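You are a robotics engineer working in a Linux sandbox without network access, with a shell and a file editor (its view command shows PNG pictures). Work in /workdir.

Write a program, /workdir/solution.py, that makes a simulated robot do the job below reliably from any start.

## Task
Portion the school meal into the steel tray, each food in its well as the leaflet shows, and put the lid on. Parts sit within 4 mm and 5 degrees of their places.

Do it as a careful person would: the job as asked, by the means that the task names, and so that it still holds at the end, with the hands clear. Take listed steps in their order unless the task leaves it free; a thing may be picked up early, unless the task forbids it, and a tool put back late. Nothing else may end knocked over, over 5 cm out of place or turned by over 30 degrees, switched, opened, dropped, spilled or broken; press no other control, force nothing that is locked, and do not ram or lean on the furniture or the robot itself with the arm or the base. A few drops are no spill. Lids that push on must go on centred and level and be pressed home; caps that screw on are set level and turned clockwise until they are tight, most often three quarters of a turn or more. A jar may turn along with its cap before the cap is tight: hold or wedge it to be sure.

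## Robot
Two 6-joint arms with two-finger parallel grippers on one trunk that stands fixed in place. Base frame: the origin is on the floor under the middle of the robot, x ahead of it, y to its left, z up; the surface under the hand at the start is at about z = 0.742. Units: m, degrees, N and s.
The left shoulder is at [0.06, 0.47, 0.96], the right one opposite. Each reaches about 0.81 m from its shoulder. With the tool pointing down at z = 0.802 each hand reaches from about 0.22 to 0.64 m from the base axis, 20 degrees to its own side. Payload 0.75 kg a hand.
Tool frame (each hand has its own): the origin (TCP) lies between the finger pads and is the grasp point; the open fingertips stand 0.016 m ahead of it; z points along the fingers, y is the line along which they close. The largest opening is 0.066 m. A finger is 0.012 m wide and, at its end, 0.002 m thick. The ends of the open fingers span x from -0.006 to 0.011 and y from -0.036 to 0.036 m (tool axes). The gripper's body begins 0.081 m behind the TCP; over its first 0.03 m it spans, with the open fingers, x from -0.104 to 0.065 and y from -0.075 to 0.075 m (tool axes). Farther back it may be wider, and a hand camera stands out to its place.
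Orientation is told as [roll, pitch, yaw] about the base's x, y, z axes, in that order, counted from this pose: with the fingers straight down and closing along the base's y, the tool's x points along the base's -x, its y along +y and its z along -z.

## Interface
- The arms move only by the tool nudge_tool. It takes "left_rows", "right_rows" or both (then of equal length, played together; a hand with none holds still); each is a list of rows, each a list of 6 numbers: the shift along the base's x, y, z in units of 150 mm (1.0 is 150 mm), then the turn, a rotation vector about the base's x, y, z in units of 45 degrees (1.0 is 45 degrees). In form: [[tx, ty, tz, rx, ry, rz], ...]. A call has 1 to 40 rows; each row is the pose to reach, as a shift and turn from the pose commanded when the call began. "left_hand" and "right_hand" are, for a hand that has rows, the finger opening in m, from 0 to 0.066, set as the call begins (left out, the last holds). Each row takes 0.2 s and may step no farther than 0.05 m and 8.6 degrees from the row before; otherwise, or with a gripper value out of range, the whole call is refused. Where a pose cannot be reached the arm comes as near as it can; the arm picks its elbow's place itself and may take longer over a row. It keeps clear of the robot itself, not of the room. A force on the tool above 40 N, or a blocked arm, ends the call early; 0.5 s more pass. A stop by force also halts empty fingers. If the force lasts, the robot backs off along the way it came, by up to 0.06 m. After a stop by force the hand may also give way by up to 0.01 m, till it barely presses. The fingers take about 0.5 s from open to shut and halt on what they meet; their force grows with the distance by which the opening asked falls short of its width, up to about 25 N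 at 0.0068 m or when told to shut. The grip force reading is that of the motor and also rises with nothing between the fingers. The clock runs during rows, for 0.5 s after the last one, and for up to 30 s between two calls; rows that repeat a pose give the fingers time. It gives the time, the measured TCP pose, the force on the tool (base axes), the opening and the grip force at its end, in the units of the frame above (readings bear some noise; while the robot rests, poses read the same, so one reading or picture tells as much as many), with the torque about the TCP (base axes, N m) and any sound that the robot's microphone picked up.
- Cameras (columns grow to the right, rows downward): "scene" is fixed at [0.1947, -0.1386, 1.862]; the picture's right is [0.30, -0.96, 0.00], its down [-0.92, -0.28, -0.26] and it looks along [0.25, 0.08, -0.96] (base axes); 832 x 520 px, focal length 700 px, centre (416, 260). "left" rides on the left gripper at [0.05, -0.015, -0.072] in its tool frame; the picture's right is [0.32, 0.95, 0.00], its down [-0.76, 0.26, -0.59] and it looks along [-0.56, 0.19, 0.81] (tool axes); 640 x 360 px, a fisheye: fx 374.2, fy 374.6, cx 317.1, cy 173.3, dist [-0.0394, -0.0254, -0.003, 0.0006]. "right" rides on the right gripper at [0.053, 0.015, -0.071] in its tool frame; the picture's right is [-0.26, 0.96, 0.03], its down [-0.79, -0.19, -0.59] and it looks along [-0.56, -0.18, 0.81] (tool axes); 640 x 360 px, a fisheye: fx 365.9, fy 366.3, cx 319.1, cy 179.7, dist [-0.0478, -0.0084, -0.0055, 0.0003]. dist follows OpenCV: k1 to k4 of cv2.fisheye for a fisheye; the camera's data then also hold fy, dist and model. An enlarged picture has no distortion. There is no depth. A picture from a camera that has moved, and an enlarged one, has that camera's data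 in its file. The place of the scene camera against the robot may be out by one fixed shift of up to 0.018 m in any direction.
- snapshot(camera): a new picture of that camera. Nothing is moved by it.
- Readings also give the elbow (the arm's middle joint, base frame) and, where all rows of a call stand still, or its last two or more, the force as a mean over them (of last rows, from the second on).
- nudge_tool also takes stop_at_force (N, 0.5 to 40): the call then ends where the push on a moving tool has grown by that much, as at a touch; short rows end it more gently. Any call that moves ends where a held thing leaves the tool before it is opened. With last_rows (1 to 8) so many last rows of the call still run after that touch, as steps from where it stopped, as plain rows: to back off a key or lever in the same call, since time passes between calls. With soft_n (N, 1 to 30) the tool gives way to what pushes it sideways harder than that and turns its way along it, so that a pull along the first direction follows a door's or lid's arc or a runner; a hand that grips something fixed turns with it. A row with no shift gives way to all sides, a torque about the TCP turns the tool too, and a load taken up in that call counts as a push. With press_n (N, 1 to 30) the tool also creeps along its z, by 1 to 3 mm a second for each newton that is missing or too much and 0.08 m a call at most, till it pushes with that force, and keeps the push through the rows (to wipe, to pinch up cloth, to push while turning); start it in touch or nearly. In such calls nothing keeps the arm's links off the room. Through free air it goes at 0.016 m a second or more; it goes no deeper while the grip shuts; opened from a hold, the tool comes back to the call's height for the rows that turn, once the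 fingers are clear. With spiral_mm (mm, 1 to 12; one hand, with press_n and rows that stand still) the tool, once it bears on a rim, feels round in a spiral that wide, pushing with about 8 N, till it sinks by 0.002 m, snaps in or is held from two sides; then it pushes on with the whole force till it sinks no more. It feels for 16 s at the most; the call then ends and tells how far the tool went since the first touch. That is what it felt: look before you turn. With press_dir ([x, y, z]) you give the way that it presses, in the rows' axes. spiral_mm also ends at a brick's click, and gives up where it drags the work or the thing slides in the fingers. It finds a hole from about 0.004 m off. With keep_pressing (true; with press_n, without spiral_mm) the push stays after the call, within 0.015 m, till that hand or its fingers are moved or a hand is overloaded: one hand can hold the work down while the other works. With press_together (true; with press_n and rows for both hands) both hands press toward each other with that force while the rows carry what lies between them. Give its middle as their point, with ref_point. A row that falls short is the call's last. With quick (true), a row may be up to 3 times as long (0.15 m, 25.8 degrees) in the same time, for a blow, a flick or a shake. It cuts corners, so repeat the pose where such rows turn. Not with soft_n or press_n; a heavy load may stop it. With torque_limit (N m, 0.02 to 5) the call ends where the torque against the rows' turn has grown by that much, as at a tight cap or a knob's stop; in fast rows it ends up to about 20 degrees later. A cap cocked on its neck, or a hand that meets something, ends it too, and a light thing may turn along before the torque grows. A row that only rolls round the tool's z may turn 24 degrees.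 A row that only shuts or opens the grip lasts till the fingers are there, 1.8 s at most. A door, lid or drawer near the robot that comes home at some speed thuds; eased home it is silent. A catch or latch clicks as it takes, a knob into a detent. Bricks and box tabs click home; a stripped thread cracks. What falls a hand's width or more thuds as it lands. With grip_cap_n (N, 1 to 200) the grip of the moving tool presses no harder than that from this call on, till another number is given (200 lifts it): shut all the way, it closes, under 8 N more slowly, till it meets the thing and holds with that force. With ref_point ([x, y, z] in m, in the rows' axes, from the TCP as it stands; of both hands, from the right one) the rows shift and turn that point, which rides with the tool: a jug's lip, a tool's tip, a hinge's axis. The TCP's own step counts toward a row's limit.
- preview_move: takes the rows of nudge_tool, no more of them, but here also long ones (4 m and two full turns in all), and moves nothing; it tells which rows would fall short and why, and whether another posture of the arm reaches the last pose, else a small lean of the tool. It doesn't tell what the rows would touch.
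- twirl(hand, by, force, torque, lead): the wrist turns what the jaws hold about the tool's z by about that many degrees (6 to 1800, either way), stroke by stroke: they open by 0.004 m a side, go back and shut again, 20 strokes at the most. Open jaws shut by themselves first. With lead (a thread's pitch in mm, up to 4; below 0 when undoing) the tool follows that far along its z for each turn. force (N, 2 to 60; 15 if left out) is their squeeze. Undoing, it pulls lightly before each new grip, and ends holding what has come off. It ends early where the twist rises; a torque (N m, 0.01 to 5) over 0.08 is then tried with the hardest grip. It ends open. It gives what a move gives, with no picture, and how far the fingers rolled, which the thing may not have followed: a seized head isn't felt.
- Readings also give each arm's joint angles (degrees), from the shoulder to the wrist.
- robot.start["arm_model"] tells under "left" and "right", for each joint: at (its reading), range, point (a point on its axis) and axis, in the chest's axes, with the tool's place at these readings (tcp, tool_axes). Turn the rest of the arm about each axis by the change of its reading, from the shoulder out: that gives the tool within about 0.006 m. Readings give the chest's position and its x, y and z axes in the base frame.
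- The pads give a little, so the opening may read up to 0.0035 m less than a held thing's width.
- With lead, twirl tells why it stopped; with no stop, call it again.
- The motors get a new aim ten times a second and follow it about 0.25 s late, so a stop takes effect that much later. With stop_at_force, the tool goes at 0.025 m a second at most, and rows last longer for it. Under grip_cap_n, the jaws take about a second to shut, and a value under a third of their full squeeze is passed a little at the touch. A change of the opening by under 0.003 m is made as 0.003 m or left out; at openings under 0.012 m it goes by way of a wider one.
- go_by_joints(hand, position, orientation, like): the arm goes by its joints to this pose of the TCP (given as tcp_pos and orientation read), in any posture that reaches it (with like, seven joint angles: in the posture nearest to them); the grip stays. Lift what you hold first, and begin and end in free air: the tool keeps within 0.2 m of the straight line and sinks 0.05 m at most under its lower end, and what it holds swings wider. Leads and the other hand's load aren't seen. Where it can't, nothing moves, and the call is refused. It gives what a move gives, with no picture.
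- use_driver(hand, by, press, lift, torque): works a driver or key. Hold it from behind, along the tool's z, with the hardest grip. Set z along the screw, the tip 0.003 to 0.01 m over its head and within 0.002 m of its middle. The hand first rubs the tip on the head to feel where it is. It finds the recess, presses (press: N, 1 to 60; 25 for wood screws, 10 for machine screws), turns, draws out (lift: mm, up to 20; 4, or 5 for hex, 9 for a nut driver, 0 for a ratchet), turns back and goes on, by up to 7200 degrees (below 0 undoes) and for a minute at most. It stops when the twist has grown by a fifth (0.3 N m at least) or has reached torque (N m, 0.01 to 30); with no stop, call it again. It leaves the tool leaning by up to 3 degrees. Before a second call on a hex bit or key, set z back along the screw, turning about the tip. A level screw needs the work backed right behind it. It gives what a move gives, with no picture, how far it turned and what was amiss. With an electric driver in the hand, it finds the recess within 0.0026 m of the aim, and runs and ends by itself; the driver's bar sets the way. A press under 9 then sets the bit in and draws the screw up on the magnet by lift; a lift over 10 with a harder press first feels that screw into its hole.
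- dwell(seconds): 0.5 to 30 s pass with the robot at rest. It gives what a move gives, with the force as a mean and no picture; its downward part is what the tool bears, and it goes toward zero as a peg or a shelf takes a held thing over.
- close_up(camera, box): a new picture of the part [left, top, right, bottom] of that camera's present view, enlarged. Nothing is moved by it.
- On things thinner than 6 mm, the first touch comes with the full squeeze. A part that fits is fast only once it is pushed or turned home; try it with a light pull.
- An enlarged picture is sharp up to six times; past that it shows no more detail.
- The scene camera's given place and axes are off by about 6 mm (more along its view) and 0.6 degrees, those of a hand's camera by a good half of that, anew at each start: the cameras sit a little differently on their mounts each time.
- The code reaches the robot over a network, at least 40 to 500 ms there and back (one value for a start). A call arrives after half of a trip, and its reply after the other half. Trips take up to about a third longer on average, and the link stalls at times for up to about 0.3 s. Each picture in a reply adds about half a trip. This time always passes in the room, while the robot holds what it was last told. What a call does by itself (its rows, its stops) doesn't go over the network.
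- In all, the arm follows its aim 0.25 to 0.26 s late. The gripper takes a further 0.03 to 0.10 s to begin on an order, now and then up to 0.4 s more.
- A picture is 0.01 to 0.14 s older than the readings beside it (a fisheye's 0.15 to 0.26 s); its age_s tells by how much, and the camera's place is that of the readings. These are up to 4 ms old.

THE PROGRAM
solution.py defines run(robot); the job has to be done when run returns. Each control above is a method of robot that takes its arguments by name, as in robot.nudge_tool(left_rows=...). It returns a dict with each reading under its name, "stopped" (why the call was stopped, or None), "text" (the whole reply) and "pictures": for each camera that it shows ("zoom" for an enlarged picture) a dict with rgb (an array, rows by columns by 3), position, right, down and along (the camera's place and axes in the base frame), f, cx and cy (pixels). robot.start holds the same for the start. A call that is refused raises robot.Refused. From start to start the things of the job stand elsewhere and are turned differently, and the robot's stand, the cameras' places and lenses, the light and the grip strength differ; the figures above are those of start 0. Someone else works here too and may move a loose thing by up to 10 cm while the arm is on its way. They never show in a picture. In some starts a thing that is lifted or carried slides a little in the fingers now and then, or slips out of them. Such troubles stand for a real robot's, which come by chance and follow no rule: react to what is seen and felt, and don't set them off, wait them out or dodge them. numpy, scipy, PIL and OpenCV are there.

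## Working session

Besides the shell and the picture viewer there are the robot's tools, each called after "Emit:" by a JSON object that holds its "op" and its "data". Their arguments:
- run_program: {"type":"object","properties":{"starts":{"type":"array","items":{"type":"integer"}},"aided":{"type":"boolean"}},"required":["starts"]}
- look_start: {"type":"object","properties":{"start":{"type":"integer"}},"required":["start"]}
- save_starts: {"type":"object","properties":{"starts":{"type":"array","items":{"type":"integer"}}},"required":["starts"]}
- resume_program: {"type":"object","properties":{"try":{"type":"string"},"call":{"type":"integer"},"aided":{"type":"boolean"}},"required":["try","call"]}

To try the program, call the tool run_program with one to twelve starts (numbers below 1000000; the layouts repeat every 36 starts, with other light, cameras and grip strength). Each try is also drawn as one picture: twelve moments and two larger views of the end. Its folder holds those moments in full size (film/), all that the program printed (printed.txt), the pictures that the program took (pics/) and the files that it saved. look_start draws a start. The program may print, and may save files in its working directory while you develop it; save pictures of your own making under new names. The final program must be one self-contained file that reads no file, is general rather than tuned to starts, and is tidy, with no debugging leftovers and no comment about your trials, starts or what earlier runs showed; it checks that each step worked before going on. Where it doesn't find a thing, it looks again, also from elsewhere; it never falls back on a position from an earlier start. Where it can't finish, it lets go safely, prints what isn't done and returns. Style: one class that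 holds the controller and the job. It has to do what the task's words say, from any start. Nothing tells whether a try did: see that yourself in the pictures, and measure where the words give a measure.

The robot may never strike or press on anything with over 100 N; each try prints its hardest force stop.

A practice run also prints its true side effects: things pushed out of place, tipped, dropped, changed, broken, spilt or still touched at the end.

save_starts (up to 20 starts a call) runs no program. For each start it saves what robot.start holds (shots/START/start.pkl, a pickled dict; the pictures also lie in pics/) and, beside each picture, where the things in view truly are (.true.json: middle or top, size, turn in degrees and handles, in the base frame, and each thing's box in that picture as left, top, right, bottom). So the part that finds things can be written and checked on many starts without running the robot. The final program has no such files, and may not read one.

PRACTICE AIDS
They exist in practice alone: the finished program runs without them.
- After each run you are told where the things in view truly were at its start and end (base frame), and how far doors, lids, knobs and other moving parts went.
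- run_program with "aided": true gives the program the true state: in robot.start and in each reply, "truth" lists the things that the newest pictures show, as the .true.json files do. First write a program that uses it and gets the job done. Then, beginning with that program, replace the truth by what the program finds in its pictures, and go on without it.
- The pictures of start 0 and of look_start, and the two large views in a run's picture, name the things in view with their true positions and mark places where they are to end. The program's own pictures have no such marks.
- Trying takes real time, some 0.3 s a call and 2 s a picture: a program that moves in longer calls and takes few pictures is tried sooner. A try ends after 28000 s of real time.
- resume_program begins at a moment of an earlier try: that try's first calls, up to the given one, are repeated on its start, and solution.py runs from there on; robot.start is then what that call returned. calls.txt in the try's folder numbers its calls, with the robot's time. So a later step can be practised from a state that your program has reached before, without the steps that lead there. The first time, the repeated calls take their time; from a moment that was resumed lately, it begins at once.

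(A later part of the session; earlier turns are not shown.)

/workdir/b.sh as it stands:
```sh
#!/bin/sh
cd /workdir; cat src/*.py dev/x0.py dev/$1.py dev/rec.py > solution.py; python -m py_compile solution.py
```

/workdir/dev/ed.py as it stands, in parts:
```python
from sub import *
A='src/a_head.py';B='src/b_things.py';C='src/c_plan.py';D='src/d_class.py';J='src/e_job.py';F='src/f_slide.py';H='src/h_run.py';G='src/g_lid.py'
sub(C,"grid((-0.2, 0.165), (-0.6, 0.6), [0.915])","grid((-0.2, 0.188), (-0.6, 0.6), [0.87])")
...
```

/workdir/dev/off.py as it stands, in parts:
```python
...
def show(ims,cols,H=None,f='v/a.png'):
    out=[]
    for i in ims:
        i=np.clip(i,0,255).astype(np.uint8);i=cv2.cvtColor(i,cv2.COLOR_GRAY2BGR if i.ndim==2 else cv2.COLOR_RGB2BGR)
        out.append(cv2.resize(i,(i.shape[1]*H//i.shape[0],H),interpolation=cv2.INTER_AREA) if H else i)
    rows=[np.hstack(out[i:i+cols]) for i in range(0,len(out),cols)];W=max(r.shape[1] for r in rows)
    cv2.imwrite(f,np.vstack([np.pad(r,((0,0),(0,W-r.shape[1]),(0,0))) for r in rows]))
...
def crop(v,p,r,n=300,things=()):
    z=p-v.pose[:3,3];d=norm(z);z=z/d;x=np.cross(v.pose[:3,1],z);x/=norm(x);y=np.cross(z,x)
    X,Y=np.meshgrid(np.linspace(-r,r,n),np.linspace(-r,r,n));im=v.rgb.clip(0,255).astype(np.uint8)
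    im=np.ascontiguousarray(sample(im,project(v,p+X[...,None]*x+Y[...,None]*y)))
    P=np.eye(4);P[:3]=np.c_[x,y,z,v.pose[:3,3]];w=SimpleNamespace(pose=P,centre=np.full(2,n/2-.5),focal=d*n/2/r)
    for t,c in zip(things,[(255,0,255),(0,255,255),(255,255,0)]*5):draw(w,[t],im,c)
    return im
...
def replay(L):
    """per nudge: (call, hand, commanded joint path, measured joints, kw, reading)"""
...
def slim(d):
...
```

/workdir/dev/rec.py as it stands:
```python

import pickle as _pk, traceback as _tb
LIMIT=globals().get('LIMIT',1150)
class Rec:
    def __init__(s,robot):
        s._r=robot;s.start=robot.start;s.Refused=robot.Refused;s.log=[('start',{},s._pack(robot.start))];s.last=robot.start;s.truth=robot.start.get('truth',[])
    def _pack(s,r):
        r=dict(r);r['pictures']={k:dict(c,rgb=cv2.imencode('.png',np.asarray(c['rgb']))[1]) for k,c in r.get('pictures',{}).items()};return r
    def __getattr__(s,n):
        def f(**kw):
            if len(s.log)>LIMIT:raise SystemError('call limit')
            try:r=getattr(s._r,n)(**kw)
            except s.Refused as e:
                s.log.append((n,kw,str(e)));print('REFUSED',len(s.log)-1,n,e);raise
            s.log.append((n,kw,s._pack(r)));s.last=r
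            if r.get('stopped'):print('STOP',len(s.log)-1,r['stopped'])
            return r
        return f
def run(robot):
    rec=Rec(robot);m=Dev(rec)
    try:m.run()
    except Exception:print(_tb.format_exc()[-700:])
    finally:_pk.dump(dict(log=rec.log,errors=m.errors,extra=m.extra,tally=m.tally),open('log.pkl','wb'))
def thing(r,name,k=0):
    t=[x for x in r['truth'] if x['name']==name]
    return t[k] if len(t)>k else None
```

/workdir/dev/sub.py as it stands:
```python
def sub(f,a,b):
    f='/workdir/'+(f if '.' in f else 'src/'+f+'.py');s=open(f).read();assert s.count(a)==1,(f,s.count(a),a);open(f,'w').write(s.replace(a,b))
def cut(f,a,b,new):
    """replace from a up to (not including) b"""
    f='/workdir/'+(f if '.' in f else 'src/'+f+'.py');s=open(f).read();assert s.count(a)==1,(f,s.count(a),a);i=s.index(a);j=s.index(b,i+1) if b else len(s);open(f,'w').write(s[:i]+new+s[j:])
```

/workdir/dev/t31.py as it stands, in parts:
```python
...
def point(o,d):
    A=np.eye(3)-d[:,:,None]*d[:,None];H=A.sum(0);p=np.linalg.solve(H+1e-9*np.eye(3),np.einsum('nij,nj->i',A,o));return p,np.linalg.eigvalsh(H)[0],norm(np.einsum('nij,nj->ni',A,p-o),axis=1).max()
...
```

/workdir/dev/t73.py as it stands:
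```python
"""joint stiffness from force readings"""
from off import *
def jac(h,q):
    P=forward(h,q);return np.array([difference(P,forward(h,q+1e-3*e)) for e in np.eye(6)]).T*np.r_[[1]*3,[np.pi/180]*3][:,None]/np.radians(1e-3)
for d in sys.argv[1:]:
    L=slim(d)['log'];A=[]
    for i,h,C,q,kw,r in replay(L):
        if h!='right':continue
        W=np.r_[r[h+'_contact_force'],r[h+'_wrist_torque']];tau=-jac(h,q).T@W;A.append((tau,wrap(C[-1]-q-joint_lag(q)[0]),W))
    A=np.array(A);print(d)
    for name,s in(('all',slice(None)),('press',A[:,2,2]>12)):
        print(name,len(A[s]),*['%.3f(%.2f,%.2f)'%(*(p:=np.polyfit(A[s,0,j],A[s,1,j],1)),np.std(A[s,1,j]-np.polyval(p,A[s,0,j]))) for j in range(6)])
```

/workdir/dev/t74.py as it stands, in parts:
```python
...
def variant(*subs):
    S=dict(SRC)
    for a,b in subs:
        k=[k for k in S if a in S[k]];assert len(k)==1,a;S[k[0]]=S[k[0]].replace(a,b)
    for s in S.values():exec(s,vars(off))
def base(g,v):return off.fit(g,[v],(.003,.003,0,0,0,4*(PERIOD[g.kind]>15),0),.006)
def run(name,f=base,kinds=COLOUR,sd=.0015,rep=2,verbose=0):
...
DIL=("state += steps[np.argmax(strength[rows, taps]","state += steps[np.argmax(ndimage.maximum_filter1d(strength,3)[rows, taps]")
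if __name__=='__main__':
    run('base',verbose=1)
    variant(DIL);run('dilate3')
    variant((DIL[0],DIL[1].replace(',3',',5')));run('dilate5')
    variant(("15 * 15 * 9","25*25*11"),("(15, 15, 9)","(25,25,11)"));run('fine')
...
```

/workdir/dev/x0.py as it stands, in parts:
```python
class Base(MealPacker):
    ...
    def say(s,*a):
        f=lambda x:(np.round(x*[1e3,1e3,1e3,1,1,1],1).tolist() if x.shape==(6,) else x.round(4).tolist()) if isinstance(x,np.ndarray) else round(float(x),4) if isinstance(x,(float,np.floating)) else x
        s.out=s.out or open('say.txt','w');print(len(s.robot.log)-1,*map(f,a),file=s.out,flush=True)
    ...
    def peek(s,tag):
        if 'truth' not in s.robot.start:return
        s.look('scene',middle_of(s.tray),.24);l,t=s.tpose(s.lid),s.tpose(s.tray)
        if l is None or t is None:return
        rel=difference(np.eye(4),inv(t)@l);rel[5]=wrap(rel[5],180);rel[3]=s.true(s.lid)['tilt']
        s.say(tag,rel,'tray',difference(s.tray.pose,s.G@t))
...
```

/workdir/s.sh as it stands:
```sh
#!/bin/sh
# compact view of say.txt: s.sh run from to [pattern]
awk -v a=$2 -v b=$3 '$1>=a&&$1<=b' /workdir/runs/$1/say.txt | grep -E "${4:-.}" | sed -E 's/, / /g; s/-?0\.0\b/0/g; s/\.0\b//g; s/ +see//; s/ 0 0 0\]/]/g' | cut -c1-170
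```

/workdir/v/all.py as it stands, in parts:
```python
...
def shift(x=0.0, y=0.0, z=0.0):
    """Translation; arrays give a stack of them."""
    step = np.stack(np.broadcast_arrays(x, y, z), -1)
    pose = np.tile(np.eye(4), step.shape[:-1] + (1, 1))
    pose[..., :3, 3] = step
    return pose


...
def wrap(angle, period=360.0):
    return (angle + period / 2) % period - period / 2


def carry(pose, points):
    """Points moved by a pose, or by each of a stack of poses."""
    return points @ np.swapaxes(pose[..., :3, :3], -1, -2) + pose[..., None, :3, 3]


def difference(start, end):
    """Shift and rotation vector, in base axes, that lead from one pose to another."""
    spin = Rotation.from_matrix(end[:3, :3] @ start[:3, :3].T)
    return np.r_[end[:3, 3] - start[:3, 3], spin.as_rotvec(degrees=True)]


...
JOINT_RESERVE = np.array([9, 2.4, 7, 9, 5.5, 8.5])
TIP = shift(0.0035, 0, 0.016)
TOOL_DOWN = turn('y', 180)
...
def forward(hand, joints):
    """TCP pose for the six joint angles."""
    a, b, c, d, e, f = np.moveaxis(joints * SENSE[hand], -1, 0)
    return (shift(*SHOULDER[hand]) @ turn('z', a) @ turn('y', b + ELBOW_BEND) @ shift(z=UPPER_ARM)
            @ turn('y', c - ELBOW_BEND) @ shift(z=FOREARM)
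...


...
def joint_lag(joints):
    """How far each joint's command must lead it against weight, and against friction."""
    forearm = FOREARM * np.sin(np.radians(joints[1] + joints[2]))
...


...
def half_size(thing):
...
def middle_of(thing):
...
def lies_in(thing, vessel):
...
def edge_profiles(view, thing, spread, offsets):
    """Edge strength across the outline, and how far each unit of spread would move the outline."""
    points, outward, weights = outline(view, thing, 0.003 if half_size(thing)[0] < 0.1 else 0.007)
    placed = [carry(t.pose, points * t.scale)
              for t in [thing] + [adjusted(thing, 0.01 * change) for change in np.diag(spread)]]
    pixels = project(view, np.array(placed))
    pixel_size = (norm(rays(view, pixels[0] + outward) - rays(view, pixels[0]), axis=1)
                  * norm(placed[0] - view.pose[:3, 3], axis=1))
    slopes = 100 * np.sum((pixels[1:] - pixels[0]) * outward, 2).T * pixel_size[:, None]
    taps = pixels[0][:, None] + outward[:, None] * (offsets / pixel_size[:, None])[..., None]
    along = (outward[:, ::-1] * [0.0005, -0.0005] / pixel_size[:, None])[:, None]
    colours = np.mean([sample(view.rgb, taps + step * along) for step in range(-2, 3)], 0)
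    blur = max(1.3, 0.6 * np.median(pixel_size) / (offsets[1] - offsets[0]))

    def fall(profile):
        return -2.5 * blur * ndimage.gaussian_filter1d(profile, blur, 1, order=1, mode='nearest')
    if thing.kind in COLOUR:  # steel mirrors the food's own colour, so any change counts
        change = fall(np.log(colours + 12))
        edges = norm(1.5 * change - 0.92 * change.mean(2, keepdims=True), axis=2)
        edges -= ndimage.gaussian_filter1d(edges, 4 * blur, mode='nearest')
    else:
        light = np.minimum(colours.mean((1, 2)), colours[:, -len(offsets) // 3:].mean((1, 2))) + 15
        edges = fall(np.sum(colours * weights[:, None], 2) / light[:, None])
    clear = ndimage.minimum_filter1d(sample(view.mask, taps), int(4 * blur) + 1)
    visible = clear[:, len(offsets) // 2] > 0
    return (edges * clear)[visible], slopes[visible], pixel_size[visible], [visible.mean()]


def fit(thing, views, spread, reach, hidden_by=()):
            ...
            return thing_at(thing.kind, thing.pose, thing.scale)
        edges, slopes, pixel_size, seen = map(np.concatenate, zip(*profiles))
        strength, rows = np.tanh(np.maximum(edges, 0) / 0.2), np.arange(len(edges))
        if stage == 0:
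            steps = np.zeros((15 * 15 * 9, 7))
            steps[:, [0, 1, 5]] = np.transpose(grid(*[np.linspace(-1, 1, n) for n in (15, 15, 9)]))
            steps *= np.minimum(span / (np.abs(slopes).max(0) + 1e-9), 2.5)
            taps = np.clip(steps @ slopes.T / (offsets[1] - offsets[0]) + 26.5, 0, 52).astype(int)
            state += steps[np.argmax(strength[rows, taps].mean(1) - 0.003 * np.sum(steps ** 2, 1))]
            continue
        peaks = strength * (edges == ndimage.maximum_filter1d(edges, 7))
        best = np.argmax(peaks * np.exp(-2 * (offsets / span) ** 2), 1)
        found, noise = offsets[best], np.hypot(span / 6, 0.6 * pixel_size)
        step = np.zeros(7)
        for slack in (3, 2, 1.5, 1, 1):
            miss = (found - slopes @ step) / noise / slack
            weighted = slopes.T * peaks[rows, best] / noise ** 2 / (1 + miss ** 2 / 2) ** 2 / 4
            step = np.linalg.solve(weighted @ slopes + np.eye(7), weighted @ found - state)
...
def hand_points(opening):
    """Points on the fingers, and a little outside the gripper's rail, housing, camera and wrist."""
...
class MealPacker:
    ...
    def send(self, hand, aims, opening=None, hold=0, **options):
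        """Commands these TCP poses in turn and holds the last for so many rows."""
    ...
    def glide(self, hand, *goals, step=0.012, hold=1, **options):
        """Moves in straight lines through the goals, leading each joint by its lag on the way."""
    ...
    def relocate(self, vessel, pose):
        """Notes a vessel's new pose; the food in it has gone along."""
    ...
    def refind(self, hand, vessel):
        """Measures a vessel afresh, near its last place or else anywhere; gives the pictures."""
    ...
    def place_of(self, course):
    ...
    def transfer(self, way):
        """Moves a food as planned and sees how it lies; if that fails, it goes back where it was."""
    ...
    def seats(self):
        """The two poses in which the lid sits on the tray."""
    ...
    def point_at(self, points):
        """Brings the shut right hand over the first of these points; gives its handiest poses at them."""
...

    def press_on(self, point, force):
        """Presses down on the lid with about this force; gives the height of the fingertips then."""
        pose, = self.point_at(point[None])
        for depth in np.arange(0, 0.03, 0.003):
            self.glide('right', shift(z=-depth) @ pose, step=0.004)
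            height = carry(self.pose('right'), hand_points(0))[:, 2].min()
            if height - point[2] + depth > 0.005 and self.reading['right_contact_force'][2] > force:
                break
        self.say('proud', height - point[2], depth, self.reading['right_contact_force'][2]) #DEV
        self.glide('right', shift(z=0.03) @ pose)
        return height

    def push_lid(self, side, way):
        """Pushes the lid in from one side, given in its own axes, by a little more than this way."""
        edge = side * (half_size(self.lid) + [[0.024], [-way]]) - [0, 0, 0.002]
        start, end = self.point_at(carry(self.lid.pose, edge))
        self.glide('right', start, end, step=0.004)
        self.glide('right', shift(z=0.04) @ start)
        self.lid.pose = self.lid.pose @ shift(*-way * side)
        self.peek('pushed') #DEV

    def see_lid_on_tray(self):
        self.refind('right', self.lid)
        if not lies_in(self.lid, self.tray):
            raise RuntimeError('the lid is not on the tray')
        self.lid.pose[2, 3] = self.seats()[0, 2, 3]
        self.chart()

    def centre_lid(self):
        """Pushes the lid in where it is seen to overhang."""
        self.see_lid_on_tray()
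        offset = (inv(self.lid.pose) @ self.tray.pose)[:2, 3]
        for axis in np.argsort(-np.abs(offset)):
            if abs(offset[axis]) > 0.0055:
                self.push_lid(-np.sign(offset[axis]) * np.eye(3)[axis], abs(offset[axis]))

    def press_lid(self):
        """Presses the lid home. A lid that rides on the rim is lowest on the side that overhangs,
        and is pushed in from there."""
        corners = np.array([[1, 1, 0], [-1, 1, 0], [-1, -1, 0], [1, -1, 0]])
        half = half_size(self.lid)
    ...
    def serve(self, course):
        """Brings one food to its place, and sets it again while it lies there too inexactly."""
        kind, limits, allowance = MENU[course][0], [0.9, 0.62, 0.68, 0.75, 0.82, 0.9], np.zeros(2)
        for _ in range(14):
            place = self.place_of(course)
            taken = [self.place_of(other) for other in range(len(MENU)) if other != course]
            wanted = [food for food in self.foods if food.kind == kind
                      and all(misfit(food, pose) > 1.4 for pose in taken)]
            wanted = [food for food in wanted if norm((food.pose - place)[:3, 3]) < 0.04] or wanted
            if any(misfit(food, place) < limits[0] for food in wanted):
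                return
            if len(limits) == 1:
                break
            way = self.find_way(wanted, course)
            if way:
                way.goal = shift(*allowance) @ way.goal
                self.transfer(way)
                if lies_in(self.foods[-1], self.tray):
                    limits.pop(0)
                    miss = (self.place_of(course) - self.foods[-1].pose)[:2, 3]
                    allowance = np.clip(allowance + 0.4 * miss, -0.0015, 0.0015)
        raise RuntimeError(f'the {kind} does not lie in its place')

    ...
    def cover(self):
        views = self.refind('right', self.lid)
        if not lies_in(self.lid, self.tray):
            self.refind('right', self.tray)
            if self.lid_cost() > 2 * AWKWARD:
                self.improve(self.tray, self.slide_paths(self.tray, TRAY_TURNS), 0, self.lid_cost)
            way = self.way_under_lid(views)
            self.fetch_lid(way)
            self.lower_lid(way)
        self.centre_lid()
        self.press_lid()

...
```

```bash
cd /workdir/dev; cat > t75.py <<'E'
from t74 import *
D=lambda n:(DIL[0],DIL[1].replace(',3',',%d'%n))
K=['melon','tempeh']
variant(D(5));run('d5',kinds=K,verbose=1)
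variant(D(7));run('d7',kinds=K)
variant((DIL[0],"state += steps[np.argmax(ndimage.uniform_filter1d(ndimage.maximum_filter1d(strength,5),3)[rows, taps]"));run('d5u3',kinds=K)
variant((DIL[0],"state += steps[np.argmax(ndimage.gaussian_filter1d(strength,2)[rows, taps]"));run('g2',kinds=K)
variant(D(5),("blur = max(1.3,","blur = max(2,"));run('d5 blur2',kinds=K)
variant(D(5),("np.log(colours + 12)","1.4*np.log(colours + 45)"));run('d5 log45')
variant(D(5),("np.log(colours + 12)","2*np.log(colours + 100)"));run('d5 log100')
E
python t75.py
```

```text
032_start144:654 tempeh [-2.86 -0.14 -0.37  0.84]
032_start144:654 tempeh [-2.72 -0.16 -0.11  0.73]
032_start165:416 tempeh [ 0.7  -4.85 -1.8   0.75]
032_start165:416 tempeh [ 0.69 -7.24  0.74  0.76]
032_start165:444 tempeh [ 0.85 -6.95 -0.29  0.86]
032_start165:444 tempeh [ 0.86 -6.67  1.28  0.86]
032_start165:523 tempeh [0.42 3.69 0.53 0.9 ]
038_start217:644 melon [-3.01  0.08 -0.27  0.99]
038_start217:644 melon [-3.01  0.09 -0.2   0.99]
038_start217:803 tempeh [-3.41 -0.98 -0.22  0.89]
039_start305:455 tempeh [ 2.92  0.53 -0.19  0.78]
d5             m n90 rms1.30 >2.5:2 max3.0 a1.2 m0.85| t n124 rms1.65 >2.5:9 max7.3 a1.9 m0.73| 3s
d7             m n90 rms1.40 >2.5:4 max4.1 a1.2 m0.70| t n124 rms1.70 >2.5:9 max7.3 a1.9 m0.70| 3s
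d5u3           m n90 rms1.30 >2.5:2 max3.0 a1.2 m0.85| t n124 rms1.65 >2.5:9 max7.3 a2.0 m0.72| 3s
g2             m n90 rms1.45 >2.5:4 max4.0 a1.2 m0.84| t n124 rms2.13 >2.5:30 max7.0 a1.9 m0.71| 3s
d5 blur2       m n90 rms1.41 >2.5:4 max4.1 a1.2 m0.70| t n124 rms2.28 >2.5:34 max7.3 a2.0 m0.71| 3s
d5 log45       r n192 rms0.90 >2.5:2 max2.9 a0.0 m0.63| c n118 rms1.24 >2.5:0 max2.2 a0.0 m0.64| d n124 rms1.07 >2.5:2 max2.6 a1.6 m0.71| m n90 rms1.29 >2.5:2 max3.0 a1.4 m0.89| t n124 rms2.14 >2.5:29 max7.2 a2.0 m0.68| 8s
d5 log100      r n192 rms0.90 >2.5:2 max3.0 a0.0 m0.63| c n118 rms1.25 >2.5:0 max2.2 a0.0 m0.60| d n124 rms1.06 >2.5:1 max2.6 a1.5 m0.67| m n90 rms1.29 >2.5:2 max3.0 a1.5 m0.86| t n124 rms2.30 >2.5:36 max7.3 a2.9 m0.60| 8s
```

```bash
cd /workdir/dev; cat > t76.py <<'E'
from t74 import *
variant((DIL[0],DIL[1].replace(',3',',5')))
ims=[]
for n,v,g,t in B:
    if n in '032_start144:654 032_start165:416 032_start165:444 032_start165:523 038_start217:803 038_start217:573 032_start173:558 039_start297:614'.split():
        ims.append(crop(v,middle_of(t),.048,300,[base(t,v),t]))
show(ims,4)
E
python t76.py
```

```text
(no output)
```

View /workdir/v/a.png

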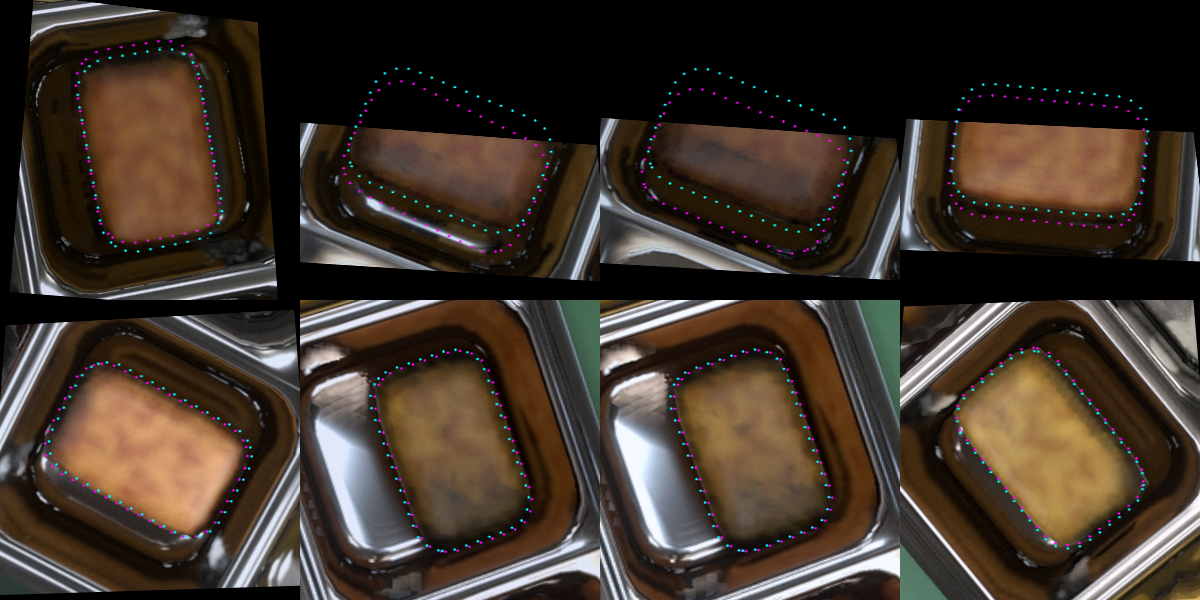

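```bash
cd /workdir/dev; cat > e_.py <<'E'
from sub import *
sub('b_things',"""            state += steps[np.argmax(strength[rows, taps].mean(1) - 0.003 * np.sum(steps ** 2, 1))]
""","""            worth = ndimage.maximum_filter1d(strength, 5)[rows, taps].mean(1)
            state += steps[np.argmax(worth - 0.003 * np.sum(steps ** 2, 1))]
""")
E
python e_.py; cat > t77.py <<'E'
from t73 import *
for d,a,b in(('runs/039_start290',779,789),('runs/039_start297',753,761)):
  L=slim(d)['log'];P0=None
  for i,h,C,q,kw,r in replay(L):
    if a<=i<=b:
        W=np.r_[r[h+'_contact_force'],r[h+'_wrist_torque']];P=forward(h,q)@TIP;P0=P if P0 is None else P0
        print(i,(1e3*(P-P0)[:3,3]).round(1),W[:3].round(0),wrap(C[-1]-q-joint_lag(q)[0])[:5].round(2),(-jac(h,q).T@W)[:5].round(1))
E
python t77.py
```

```text
779 [0. 0. 0.] [2. 1. 1.] [ 0.08 -0.18  0.32  0.07 -0.19] [0.3 0.7 0.8 0.1 0.3]
780 [0.1 0.  0.1] [-3. -1.  2.] [ 0.08  0.22  0.19  0.08 -0.25] [-0.5  0.7 -0.4 -0.1 -0.7]
781 [ 0.5  0.2 -0. ] [-3. -2.  6.] [ 0.08  0.47  0.3   0.09 -0.51] [ 0.2  2.8  0.6  0.  -0.9]
782 [0.6 0.4 0.1] [-4. -2.  6.] [ 0.07  0.78  0.33  0.1  -0.75] [-0.2  2.5  0.2 -0.1 -1.2]
783 [ 1.1  0.7 -0.1] [-8. -5.  8.] [ 0.06  1.06  0.37  0.12 -0.87] [-0.   3.1 -0.6  0.  -2. ]
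784 [ 1.8  1.4 -0.1] [-3. -1. 14.] [ 0.03  1.3   0.55  0.13 -1.08] [-0.4  6.7  2.6 -0.1 -0.9]
785 [ 2.   1.5 -0.1] [-3. -2. 15.] [ 0.03  1.67  0.43  0.15 -1.15] [-0.   7.   2.6 -0.1 -1.1]
786 [ 3.5  2.3 -0.2] [-2. -1. 17.] [ 0.06  2.01  0.37  0.08 -0.92] [-0.1  8.3  3.5 -0.1 -1. ]
787 [ 3.8  2.5 -0.2] [-12.  -8.  19.] [ 0.05  2.29  0.45  0.09 -1.18] [ 0.3  7.8  0.6  0.1 -3.1]
788 [ 5.   3.4 -0.1] [-8. -4. 21.] [ 0.03  2.59  0.51  0.12 -1.13] [-0.5  9.8  2.8 -0.2 -2.2]
789 [ 0.7  0.7 29.9] [7. 5. 0.] [ 0.05 -0.27  0.49  0.12 -0.07] [-0.2  0.9  2.5 -0.1  1.7]
753 [0. 0. 0.] [11.  5. -1.] [ 0.04 -0.06 -0.35 -0.04  0.47] [-0.2  1.2  2.7 -0.1  2.4]
754 [ -1.3  -0.3 -19.9] [-7. -3. -1.] [ 0.02  0.28 -0.57 -0.04  0.06] [ 0.  -1.6 -2.3  0.2 -1.5]
755 [  1.    0.2 -16.4] [-11.  -5.   1.] [ 0.01  0.59  0.05  0.1  -0.39] [ 0.1 -1.1 -2.6  0.  -2.3]
756 [  0.7  -0.4 -19.9] [-13.  -6.   1.] [ 0.    0.68 -0.21  0.23 -0.27] [-0.1 -1.7 -3.4  0.  -2.8]
757 [  2.4   0.  -19.9] [-3. -2.  4.] [ 0.09  0.91 -0.17  0.03 -0.08] [ 0.5  1.6  0.2  0.2 -0.6]
758 [  2.8   0.7 -20.2] [-13.  -6.   5.] [ 0.    0.86  0.5   0.18 -0.75] [-0.2  1.  -2.  -0.  -2.7]
759 [  5.5   1.8 -20.1] [4. 2. 7.] [ 0.01  1.17  0.37  0.15 -0.08] [ 0.2  5.   3.4 -0.1  1. ]
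760 [  6.    2.  -20.3] [ 6.  2. 11.] [-0.01  1.39  0.48  0.22 -0.27] [ 0.4  7.5  5.  -0.   1.4]
761 [-0.3 -0.5 12.6] [0. 0. 0.] [ 0.02  0.76 -1.09  0.18  0.7 ] [-0.2  0.3  0.2 -0.   0. ]
```

```bash
cd /workdir; cp -r src v/src_c9a; cd dev; cat > e_.py <<'E'
from sub import *
sub('a_head',"TIP = shift(","GIVE = np.array([0.27, 0.27, 0.27, 0.5, 0.5, 2])  # of each joint, in degrees for a newton metre\nTIP = shift(")
cut('g_lid',"    def press_on(self, point, force):",None,'''    def press_on(self, point, force):
        """Presses straight down on the lid with about this force; tells how far it stands proud."""
        pose, = self.point_at(point[None])
        self.glide('right', pose, step=0.004)
        joints = self.joints('right')
        levers = (self.pose('right', joints + np.eye(6)) - self.pose('right'))[:, 2, 3] / np.radians(1)
        resting = joints + joint_lag(joints)[0] + self.bias['right']
        aims = forward('right', resting - np.outer(np.linspace(0, force, 5), GIVE * levers))
        self.say('touch', difference(pose, self.pose('right'))) #DEV
        self.send('right', aims, hold=2)
        height = carry(self.pose('right'), hand_points(0))[:, 2].min()
        self.say('proud', height - point[2], difference(pose, self.pose('right')), self.reading['right_contact_force']) #DEV
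        self.send('right', aims[::-1])
        self.glide('right', shift(z=0.03) @ self.pose('right'), step=0.006)
        self.peek('off') #DEV
        return height - point[2]

    def push_lid(self, side):
        """Pushes the lid in a little from one side, given in its own axes."""
        edge = side * (half_size(self.lid) + [[0.024], [-0.004]]) - [0, 0, 0.002]
        start, end = self.point_at(carry(self.lid.pose, edge))
        self.glide('right', start, end, step=0.004)
        self.glide('right', shift(z=0.04) @ start)
        self.peek('pushed') #DEV

    def press_lid(self):
        """Feels at its corners whether the lid sits level, and presses it home. A lid that rides on
        the rim is lowest on the side that overhangs, and is pushed in from there."""
        corners = np.array([[1, 1, 0], [-1, 1, 0], [-1, -1, 0], [1, -1, 0]])
        half = half_size(self.lid)
        for _ in range(5):
            self.refind('right', self.lid)
            if not lies_in(self.lid, self.tray):
                raise RuntimeError('the lid is not on the tray')
            self.lid.pose[2, 3] = self.seats()[0, 2, 3]
            self.peek('press') #DEV
            self.relocate(self.tray, shift(*(self.lid.pose - self.tray.pose)[:2, 3]) @ self.tray.pose)
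            spots = carry(self.lid.pose, corners * (half - 0.04) + [0, 0, half[2]])
            proud = np.array([self.press_on(spot, 11) for spot in spots])
            sides = (proud + np.roll(proud, 1)) / 2
            if np.abs(sides).max() < 0.004 and np.ptp(sides) < 0.0022:
                self.press_on(spots.mean(0), 25)
                self.peek('home') #DEV
                return
            self.push_lid((corners + np.roll(corners, 1, 0))[sides.argmin()] / 2)
        raise RuntimeError('the lid does not sit on the tray')
''')
sub('h_run',"        self.centre_lid()\n","")
sub('h_run',"""                way.goal = shift(*allowance) @ way.goal
                self.transfer(way)
                if lies_in(self.foods[-1], self.tray):
                    limits.pop(0)
                    miss = (self.place_of(course) - self.foods[-1].pose)[:2, 3]
                    allowance = np.clip(allowance + 0.4 * miss, -0.0015, 0.0015)
""","""                way.goal, again = shift(*allowance) @ way.goal, lies_in(way.food, self.tray)
                self.transfer(way)
                if lies_in(self.foods[-1], self.tray):
                    limits.pop(0)
                    miss = (self.place_of(course) - self.foods[-1].pose)[:2, 3]
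                    allowance = np.clip(allowance + 0.4 * again * miss, -0.0015, 0.0015)
""")
sub('h_run',"[0.9, 0.62, 0.68, 0.75, 0.82, 0.9]","[0.9, 0.6, 0.64, 0.7, 0.8, 0.9]")
E
python e_.py; cd ..; ./b.sh x5
```

```text
(no output)
```

Emit:
{"op": "run_program", "data": {"starts": [301,303,304,316,299,318], "aided": true}}

```text
start 301: the program ran to its end; ended at 2198 s after 787 calls; force stops 0; side effects: none; picture: runs/040_start301/film.png
truly, at the start (base frame, m): school meal tray middle [0.506, -0.189, 0.77], turned 67.0 degrees; rice round middle [0.416, 0.132, 0.77], turned 140.0 degrees; rice round middle [0.515, 0.099, 0.77], turned -123.0 degrees; rice round middle [0.447, 0.06, 0.77], turned -55.0 degrees; tempeh block middle [0.425, 0.257, 0.76], turned -156.0 degrees; tempeh block middle [0.476, 0.2, 0.76], turned 7.0 degrees; fried drumstick middle [0.547, 0.267, 0.767], turned -106.0 degrees; corn cob piece middle [0.388, 0.199, 0.769], turned -36.0 degrees; watermelon piece middle [0.569, 0.162, 0.764], turned -3.0 degrees; school meal tray lid middle [0.568, -0.426, 0.803], turned -70.0 degrees; serving pan middle [0.479, 0.182, 0.759], turned -63.0 degrees; serving glove box middle [0.763, 0.391, 0.777], turned -64.0 degrees
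truly, at the end (base frame, m): school meal tray middle [0.483, -0.184, 0.77], turned 129.0 degrees; rice round middle [0.451, -0.155, 0.77], turned 128.0 degrees; rice round middle [0.381, -0.214, 0.77], turned -150.0 degrees; rice round middle [0.416, -0.184, 0.77], turned -71.0 degrees; tempeh block middle [0.515, -0.222, 0.776], turned -141.0 degrees; tempeh block middle [0.516, -0.223, 0.759], turned -142.0 degrees; fried drumstick middle [0.446, -0.276, 0.766], turned -141.0 degrees; corn cob piece middle [0.581, -0.169, 0.769], turned -68.0 degrees; school meal tray lid middle [0.482, -0.186, 0.794], turned -50.0 degrees
The meal is packed.

start 303: the program ran to its end; ended at 2090 s after 699 calls; force stops 0; side effects: none; picture: runs/040_start303/film.png
truly, at the start (base frame, m): school meal tray middle [0.578, -0.147, 0.768], turned 148.0 degrees; rice round middle [0.528, 0.197, 0.768], turned -156.0 degrees; rice round middle [0.393, 0.185, 0.768], turned -161.0 degrees; rice round middle [0.373, 0.26, 0.768], turned -40.0 degrees; tempeh block middle [0.451, 0.311, 0.757], turned 152.0 degrees; tempeh block middle [0.468, 0.248, 0.757], turned 20.0 degrees; fried drumstick middle [0.588, 0.243, 0.764], turned 21.0 degrees; corn cob piece middle [0.447, 0.121, 0.767], turned 22.0 degrees; watermelon piece middle [0.532, 0.321, 0.761], turned 1.0 degrees; school meal tray lid middle [0.571, -0.427, 0.802], turned -62.0 degrees; serving pan middle [0.488, 0.245, 0.755], turned -52.0 degrees
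truly, at the end (base frame, m): school meal tray middle [0.503, -0.145, 0.768], turned 120.0 degrees; rice round middle [0.434, -0.133, 0.767], turned 115.0 degrees; rice round middle [0.475, -0.109, 0.767], turned -102.0 degrees; tempeh block middle [0.529, -0.191, 0.757], turned 29.0 degrees; tempeh block middle [0.529, -0.19, 0.774], turned -150.0 degrees; fried drumstick middle [0.449, -0.234, 0.764], turned -150.0 degrees; corn cob piece middle [0.606, -0.143, 0.766], turned 1.0 degrees; watermelon piece middle [0.554, -0.063, 0.76], turned 122.0 degrees; school meal tray lid middle [0.504, -0.147, 0.793], turned -60.0 degrees
The meal is packed.

start 304: the program ran to its end; ended at 3961 s after 1065 calls; force stops 0; side effects: none; picture: runs/040_start304/film.png
truly, at the start (base frame, m): school meal tray middle [0.574, -0.24, 0.756], turned -59.0 degrees; rice round middle [0.44, 0.201, 0.756], turned -100.0 degrees; rice round middle [0.418, 0.147, 0.756], turned 130.0 degrees; rice round middle [0.45, 0.03, 0.756], turned 116.0 degrees; tempeh block middle [0.499, 0.234, 0.746], turned -29.0 degrees; tempeh block middle [0.537, 0.152, 0.746], turned -50.0 degrees; fried drumstick middle [0.609, 0.081, 0.753], turned -64.0 degrees; corn cob piece middle [0.526, 0.069, 0.755], turned -37.0 degrees; watermelon piece middle [0.612, 0.213, 0.749], turned 176.0 degrees; school meal tray lid middle [0.601, -0.466, 0.788], turned -10.0 degrees; serving pan middle [0.526, 0.139, 0.745], turned -85.0 degrees
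truly, at the end (base frame, m): school meal tray middle [0.53, -0.179, 0.756], turned -64.0 degrees; rice round middle [0.636, -0.174, 0.755], turned -137.0 degrees; rice round middle [0.553, -0.215, 0.755], turned 122.0 degrees; rice round middle [0.596, -0.193, 0.755], turned 90.0 degrees; tempeh block middle [0.497, 0.231, 0.746], turned -29.0 degrees; tempeh block middle [0.534, 0.149, 0.746], turned -50.0 degrees; fried drumstick middle [0.594, -0.101, 0.752], turned 56.0 degrees; corn cob piece middle [0.435, -0.171, 0.754], turned -102.0 degrees; watermelon piece middle [0.61, 0.21, 0.749], turned 176.0 degrees; school meal tray lid middle [0.601, -0.466, 0.788], turned -10.0 degrees
STOP 396 stopped in row 12 (right hand): the held thing left the tool; the commanded pose is now the measured one
Trouble: stopped in row 12 (right hand): the held thing left the tool; the commanded pose is now the measured one
Trouble: the drumstick is no longer where it was
Trouble: the drumstick is not between the fingers
Trouble: the drumstick is no longer where it was
Trouble: no way was found to serve the drumstick
Trouble: no way was found to serve the drumstick
Trouble: no way was found to serve the drumstick
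Trouble: no way was found to serve the drumstick
Trouble: no way was found to serve the drumstick
Trouble: no way was found to serve the drumstick
Trouble: the drumstick is no longer where it was
Trouble: the right hand did not arrive
Not done: portioning the food, putting the lid on

start 316: the program ran to its end; ended at 2681 s after 968 calls; force stops 0; side effects: none; picture: runs/040_start316/film.png
truly, at the start (base frame, m): school meal tray middle [0.581, -0.147, 0.764], turned 29.0 degrees; rice round middle [0.375, 0.262, 0.764], turned -166.0 degrees; rice round middle [0.369, 0.171, 0.764], turned 62.0 degrees; rice round middle [0.38, 0.101, 0.764], turned 63.0 degrees; tempeh block middle [0.462, 0.273, 0.754], turned -54.0 degrees; tempeh block middle [0.449, 0.208, 0.754], turned -167.0 degrees; fried drumstick middle [0.578, 0.293, 0.761], turned 136.0 degrees; corn cob piece middle [0.48, 0.153, 0.763], turned -62.0 degrees; watermelon piece middle [0.57, 0.174, 0.758], turned -167.0 degrees; school meal tray lid middle [0.591, -0.451, 0.795], turned 101.0 degrees; serving pan middle [0.472, 0.214, 0.754], turned -82.0 degrees
truly, at the end (base frame, m): school meal tray middle [0.509, -0.191, 0.764], turned 30.0 degrees; rice round middle [0.541, -0.165, 0.763], turned 62.0 degrees; rice round middle [0.495, -0.091, 0.763], turned 105.0 degrees; rice round middle [0.519, -0.129, 0.763], turned 35.0 degrees; tempeh block middle [0.468, -0.216, 0.753], turned 121.0 degrees; tempeh block middle [0.467, -0.214, 0.769], turned -62.0 degrees; fried drumstick middle [0.426, -0.141, 0.76], turned 123.0 degrees; corn cob piece middle [0.51, -0.285, 0.762], turned -53.0 degrees; watermelon piece middle [0.583, -0.239, 0.757],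 turned 31.0 degrees; school meal tray lid middle [0.509, -0.191, 0.787], turned 30.0 degrees
Trouble: the rice does not lie as it was put
Trouble: no way was found to serve the rice
The meal is packed.

start 299: the program ran to its end; ended at 2689 s after 819 calls; force stops 0; side effects: none; picture: runs/040_start299/film.png
truly, at the start (base frame, m): school meal tray middle [0.421, -0.13, 0.768], turned 14.0 degrees; rice round middle [0.301, 0.311, 0.768], turned -155.0 degrees; rice round middle [0.356, 0.151, 0.768], turned -146.0 degrees; rice round middle [0.425, 0.17, 0.768], turned -136.0 degrees; tempeh block middle [0.39, 0.338, 0.758], turned -178.0 degrees; tempeh block middle [0.409, 0.262, 0.758], turned 22.0 degrees; fried drumstick middle [0.52, 0.304, 0.764], turned -179.0 degrees; corn cob piece middle [0.328, 0.237, 0.767], turned -167.0 degrees; watermelon piece middle [0.515, 0.211, 0.761], turned 21.0 degrees; school meal tray lid middle [0.534, -0.438, 0.8], turned 179.0 degrees; serving pan middle [0.424, 0.239, 0.757], turned -79.0 degrees
truly, at the end (base frame, m): school meal tray middle [0.421, -0.13, 0.768], turned 14.0 degrees; rice round middle [0.449, -0.068, 0.767], turned -22.0 degrees; rice round middle [0.461, -0.114, 0.767], turned 71.0 degrees; rice round middle [0.438, -0.025, 0.767], turned 9.0 degrees; tempeh block middle [0.39, 0.337, 0.758], turned -178.0 degrees; tempeh block middle [0.408, 0.262, 0.758], turned 22.0 degrees; fried drumstick middle [0.52, 0.303, 0.764], turned -179.0 degrees; corn cob piece middle [0.323, 0.238, 0.767], turned -167.0 degrees; watermelon piece middle [0.515, 0.211, 0.761], turned 21.0 degrees; school meal tray lid middle [0.534, -0.438, 0.8], turned 179.0 degrees
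Trouble: the pan is no longer where it was
Trouble: the pan is no longer where it was
Trouble: the pan is no longer where it was
Trouble: the pan is no longer where it was
Trouble: the pan is no longer where it was
Trouble: the pan is no longer where it was
Trouble: the corn was not found
Trouble: the pan is no longer where it was
Trouble: the pan is no longer where it was
Trouble: the pan is no longer where it was
Trouble: the pan is no longer where it was
Trouble: the pan is no longer where it was
Not done: portioning the food, putting the lid on

start 318: the program ran to its end; ended at 1545 s after 602 calls; force stops 0; side effects: none; picture: runs/040_start318/film.png
truly, at the start (base frame, m): school meal tray middle [0.327, -0.286, 0.762], turned -16.0 degrees; rice round middle [0.398, 0.142, 0.762], turned 140.0 degrees; rice round middle [0.374, 0.09, 0.762], turned 121.0 degrees; rice round middle [0.357, 0.021, 0.762], turned -165.0 degrees; tempeh block middle [0.458, 0.129, 0.752], turned 39.0 degrees; tempeh block middle [0.475, 0.041, 0.752], turned -90.0 degrees; fried drumstick middle [0.541, 0.054, 0.758], turned 32.0 degrees; corn cob piece middle [0.432, -0.026, 0.761], turned -76.0 degrees; watermelon piece middle [0.511, -0.025, 0.755], turned 40.0 degrees; school meal tray lid middle [0.333, -0.579, 0.794], turned -92.0 degrees; serving pan middle [0.459, 0.055, 0.75], turned -107.0 degrees; leaflet middle [0.71, -0.347, 0.871], turned -101.0 degrees
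truly, at the end (base frame, m): school meal tray middle [0.386, -0.291, 0.762], turned -58.0 degrees; rice round middle [0.491, -0.275, 0.761], turned 101.0 degrees; rice round middle [0.412, -0.324, 0.761], turned 96.0 degrees; rice round middle [0.453, -0.299, 0.761], turned 159.0 degrees; tempeh block middle [0.362, -0.25, 0.751], turned -147.0 degrees; tempeh block middle [0.36, -0.251, 0.767], turned 32.0 degrees; fried drumstick middle [0.432, -0.203, 0.758], turned 33.0 degrees; corn cob piece middle [0.289, -0.296, 0.76], turned -137.0 degrees; watermelon piece middle [0.34, -0.37, 0.754], turned -57.0 degrees; school meal tray lid middle [0.383, -0.292, 0.786], turned -58.0 degrees; lid stand middle [0.342, -0.589, 0.766], turned -91.0 degrees
The meal is packed.
```

```bash
cd /workdir; ./s.sh 040_start299 190 330 | cut -c1-140
```

```text
193 down [0.3 -0.7 -0.1 -0.3 -0.3 0.1]
199 tray m0.89 s0.97 [0.5 0.3 1.3] err [-0.7 0.9 -1.3 0 0 0.1]
200 rice m0.67 s1.00 [0.9 -1.2 0] err [-0.9 1.4 -0.5]
201 rice m0.78 s0.90 [-0.2 -0.6 0] err [-0.9 1 -0.5]
201 == corn left 24.3288 lean 0
204 corn m0.93 s1.00 [-0.7 -0.1 0.5] err [-1 0.3 -3]
207 shut 0.0467 0.0458 7.6 [0.4 -0.3 0.2 -0.2 -0.1 0.3]
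208 corn m0.85 s0.72 [0.6 -0.3 0.2] err [-1.4 0.4 -3]
211 pan m0.82 s1.15 [7.4 3 3.8 0 0 0.4] err [-7.6 -2.6 -2 0 0 -0.5]
216 down [-0.5 -0.4 -0.6 -0.1 -0.1 0]
220 TROUBLE RuntimeError('the pan is no longer where it was') [('portion' 1857) ('serve' 1820) ('transfer' 1429) ('carry_over' 1401) ('confi
224 survey
232 lid m0.98 s1.92 [0 0.1 0.2] err [0.5 0.9 -1 0 0 -0.1]
240 tray m0.83 s1.95 [-0.7 1.1 0] err [0 0 0 0 0 0.1]
248 pan m0.95 s1.79 [0.6 -0.4 0 0 0 0.1] err -
248 found melo 0.99 temp 0.99 temp 0.97 drum 0.91 corn 0.86
251 tray m0.88 s0.95 [-0.2 -0.7 0.7 0 0 0.1] err [0.2 0.7 -0.7]
252 rice m0.79 s1.00 [-0.5 0.1 0] err [0.6 1.1 -0.5]
253 rice m0.90 s1.00 [0 -0.1 0] err [0.2 1.1 -0.5]
254 rice m0.79 s0.92 [-0.6 0.4 0] err [0.7 0.4 -0.5]
254 improve tray 4688 1 38.9837 38.9837
254 == corn left 24.2713 lean 0
259 corn m0.87 s1.00 [-0.8 0.2 0.8] err [-1.1 0.5 -2.4]
263 shut 0.0467 0.0443 7.1 [0.9 -0.7 0.4 -0.2 -0.2 -0.2]
264 corn m0.77 s0.72 [0.6 -0.8 0.3] err [-2 1.5 -2.1]
267 pan m0.84 s1.14 [6.7 3.5 4 0 0 0.2] err [-8.4 -2.5 -2.2 0 0 -0.5]
271 down [0 -0.2 -0.1 0 0 0.1]
275 TROUBLE RuntimeError('the pan is no longer where it was') [('portion' 1857) ('serve' 1820) ('transfer' 1429) ('carry_over' 1401) ('confi
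279 survey
287 lid m0.96 s1.93 [0.2 -0.2 -0.4 0 0 0.1] err [0.4 1.3 -0.6 0 0 -0.1]
295 tray m0.83 s1.95 [0.3 0.2 0] err [0 0 0]
303 pan m0.96 s1.80 [-0.6 0.6 0 0 0 -0.2] err -
303 found melo 0.98 drum 0.96 temp 1.00 temp 1.00 corn 0.89
306 tray m0.85 s0.95 [-0.2 -0.3 0.7] err [0.2 0.3 -0.7]
307 rice m0.83 s1.00 [0 0 0] err [0.7 0.7 -0.5]
308 rice m0.88 s1.00 [0.1 0 0] err [0.2 0.7 -0.5]
309 rice m0.78 s0.92 [0.1 0 0] err [0.7 0 -0.5]
309 improve tray 4762 1 38.9894 38.9894
309 == corn left 24.5372 lean 0
314 corn m0.91 s1.00 [-0.3 -0.4 0.4] err [-1.1 0.8 -2.7]
317 shut 0.0467 0.0464 6.7 [0.1 -0.2 1 -0.2 0 0.2]
318 corn m0.85 s0.74 [1 -0.1 0.2] err [-1.8 0.8 -2.4]
321 pan m0.83 s1.15 [7.4 2.8 3.8 0 0 0.4] err [-8.3 -2.9 -2 0 0 -0.5]
327 down [0.2 0.4 0.9 0.1 0.1 0]
```

```bash
cd /workdir; ./s.sh 040_start304 330 640 | grep -vE " (rice|corn|lid|pan|tray) m" | cut -c1-140
```

```text
334 pinch 0.0097 [1.1 -0.2 -1.3]
335 slid 0.0095 [2.1 -3.1 -0.3]
353 found drum 0.99 temp 1.00 temp 0.99 melo 0.99
353 == drumstick left 40.6356 lean 18
356 drumstick m0.80 s1.00 [-1.5 1.1 0 0 0 0.6] err [-0.3 0.2 0.4 0 0 0.5]
363 shut 0.0442 0.0437 3.9 [0.9 0.4 -1.8 0 -0.4 0.3]
364 drumstick m0.82 s0.75 [-0.2 -0.3 0 0 0 0.4] err [-0.3 -1.2 0.4 0 0 -0.9]
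368 drumstick m0.77 s0.72 [0.5 0.2 -0.1 0.4 -0.2 -0.8] err [-0.7 0.3 0.9 0 0 -0.1]
375 down [0.4 0 -0.5 -0.3 -0.1 0.2]
380 drumstick m0.82 s1.00 [0.1 -0.8 0 0 0 -0.7] err [-0.6 0.4 0.6 0 0 0.5]
380 == drumstick right 26.4916 lean 8
386 drumstick m0.75 s1.00 [-1.3 1 -0.1 0 0 -0.1] err [0.7 -0.6 0.7 0 0 0.5]
394 shut 0.0442 0.0439 3.6 [-0.2 0 3.5 -0.2 0.2 -0.1]
395 drumstick m0.81 s0.79 [-0.3 -0.6 -0.1 0 0 -0.6] err [-0.3 -0.6 0.6 1 0 1.2]
412 down [2.4 3.4 8.1 1 -0.6 0]
416 TROUBLE RuntimeError('stopped in row 12 (right hand): the held thing left the tool; the commanded pose is now the measured one') [('port
420 survey
445 found temp 1.00 temp 1.00 melo 0.97
457 drumstick m0.74 s3.00 [0 0 0] err [9.8 9.9 -38.3 180 0 6.7]
457 stray [0.571 -0.153 0.768] tilt 0 4.4429
464 improve tray 567 1 30.9103 30.9103
464 == drumstick right 29.4994 lean 6
466 drumstick m0.58 s1.00 [-5.3 5.5 0.1 0 0 -0.1] err [14.8 4.4 -38.4 180 0 6.8]
466 TROUBLE RuntimeError('the drumstick is no longer where it was') [('portion' 1857) ('serve' 1820) ('transfer' 1427) ('pick' 1378)]
470 survey
496 found temp 0.99 temp 0.99 melo 0.97
508 drumstick m0.75 s3.00 [0 0 0] err [10 9.9 -38.3 180 0 5.1]
508 stray [0.571 -0.153 0.768] tilt 0 3.5728
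515 improve tray 563 1 31.2793 31.2793
515 == drumstick right 41.5083 lean 6
517 drumstick m0.64 s1.00 [-7 5.3 -0.2 0 0 0.4] err [16.6 4.4 -38.1 180 0 4.7]
528 shut 0.0442 0 4.4 [-1.4 -1 -2 -0.3 0.4 0.1]
528 TROUBLE RuntimeError('the drumstick is not between the fingers') [('portion' 1857) ('serve' 1820) ('transfer' 1427) ('pick' 1391)]
532 survey
558 found temp 0.99 temp 0.99 melo 0.98
570 drumstick m0.74 s3.00 [0 0 0] err [1.1 5.9 -15.8 180 0 17.7]
570 stray [0.571 -0.153 0.768] tilt 0 7.1496
577 improve tray 569 1 30.9254 30.9254
577 improve pan 3255 12 175.7272 175.7272
577 improve tray 569 13 201.1272 201.1272
577 == drumstick right 164.7381 lean 0
579 drumstick m0.50 s1.00 [-5.9 -3.9 0 0 0 -0.8] err [6.6 9.8 -15.7 180 0 18.6]
579 TROUBLE RuntimeError('the drumstick is no longer where it was') [('portion' 1857) ('serve' 1820) ('transfer' 1427) ('pick' 1378)]
583 survey
609 found temp 0.99 temp 0.99 melo 0.98
621 drumstick m0.75 s3.00 [0 0 0] err [0.3 4.3 -4.2 180 0 7.4]
621 stray [0.571 -0.153 0.768] tilt 0 5.8341
628 improve tray 557 1 30.9107 30.9107
628 improve pan 3259 12 510.9934 510.9934
628 improve tray 557 24 536.2026 536.2026
628 TROUBLE RuntimeError('no way was found to serve the drumstick') [('portion' 1857) ('serve' 1817) ('find_way' 1848)]
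632 survey
```

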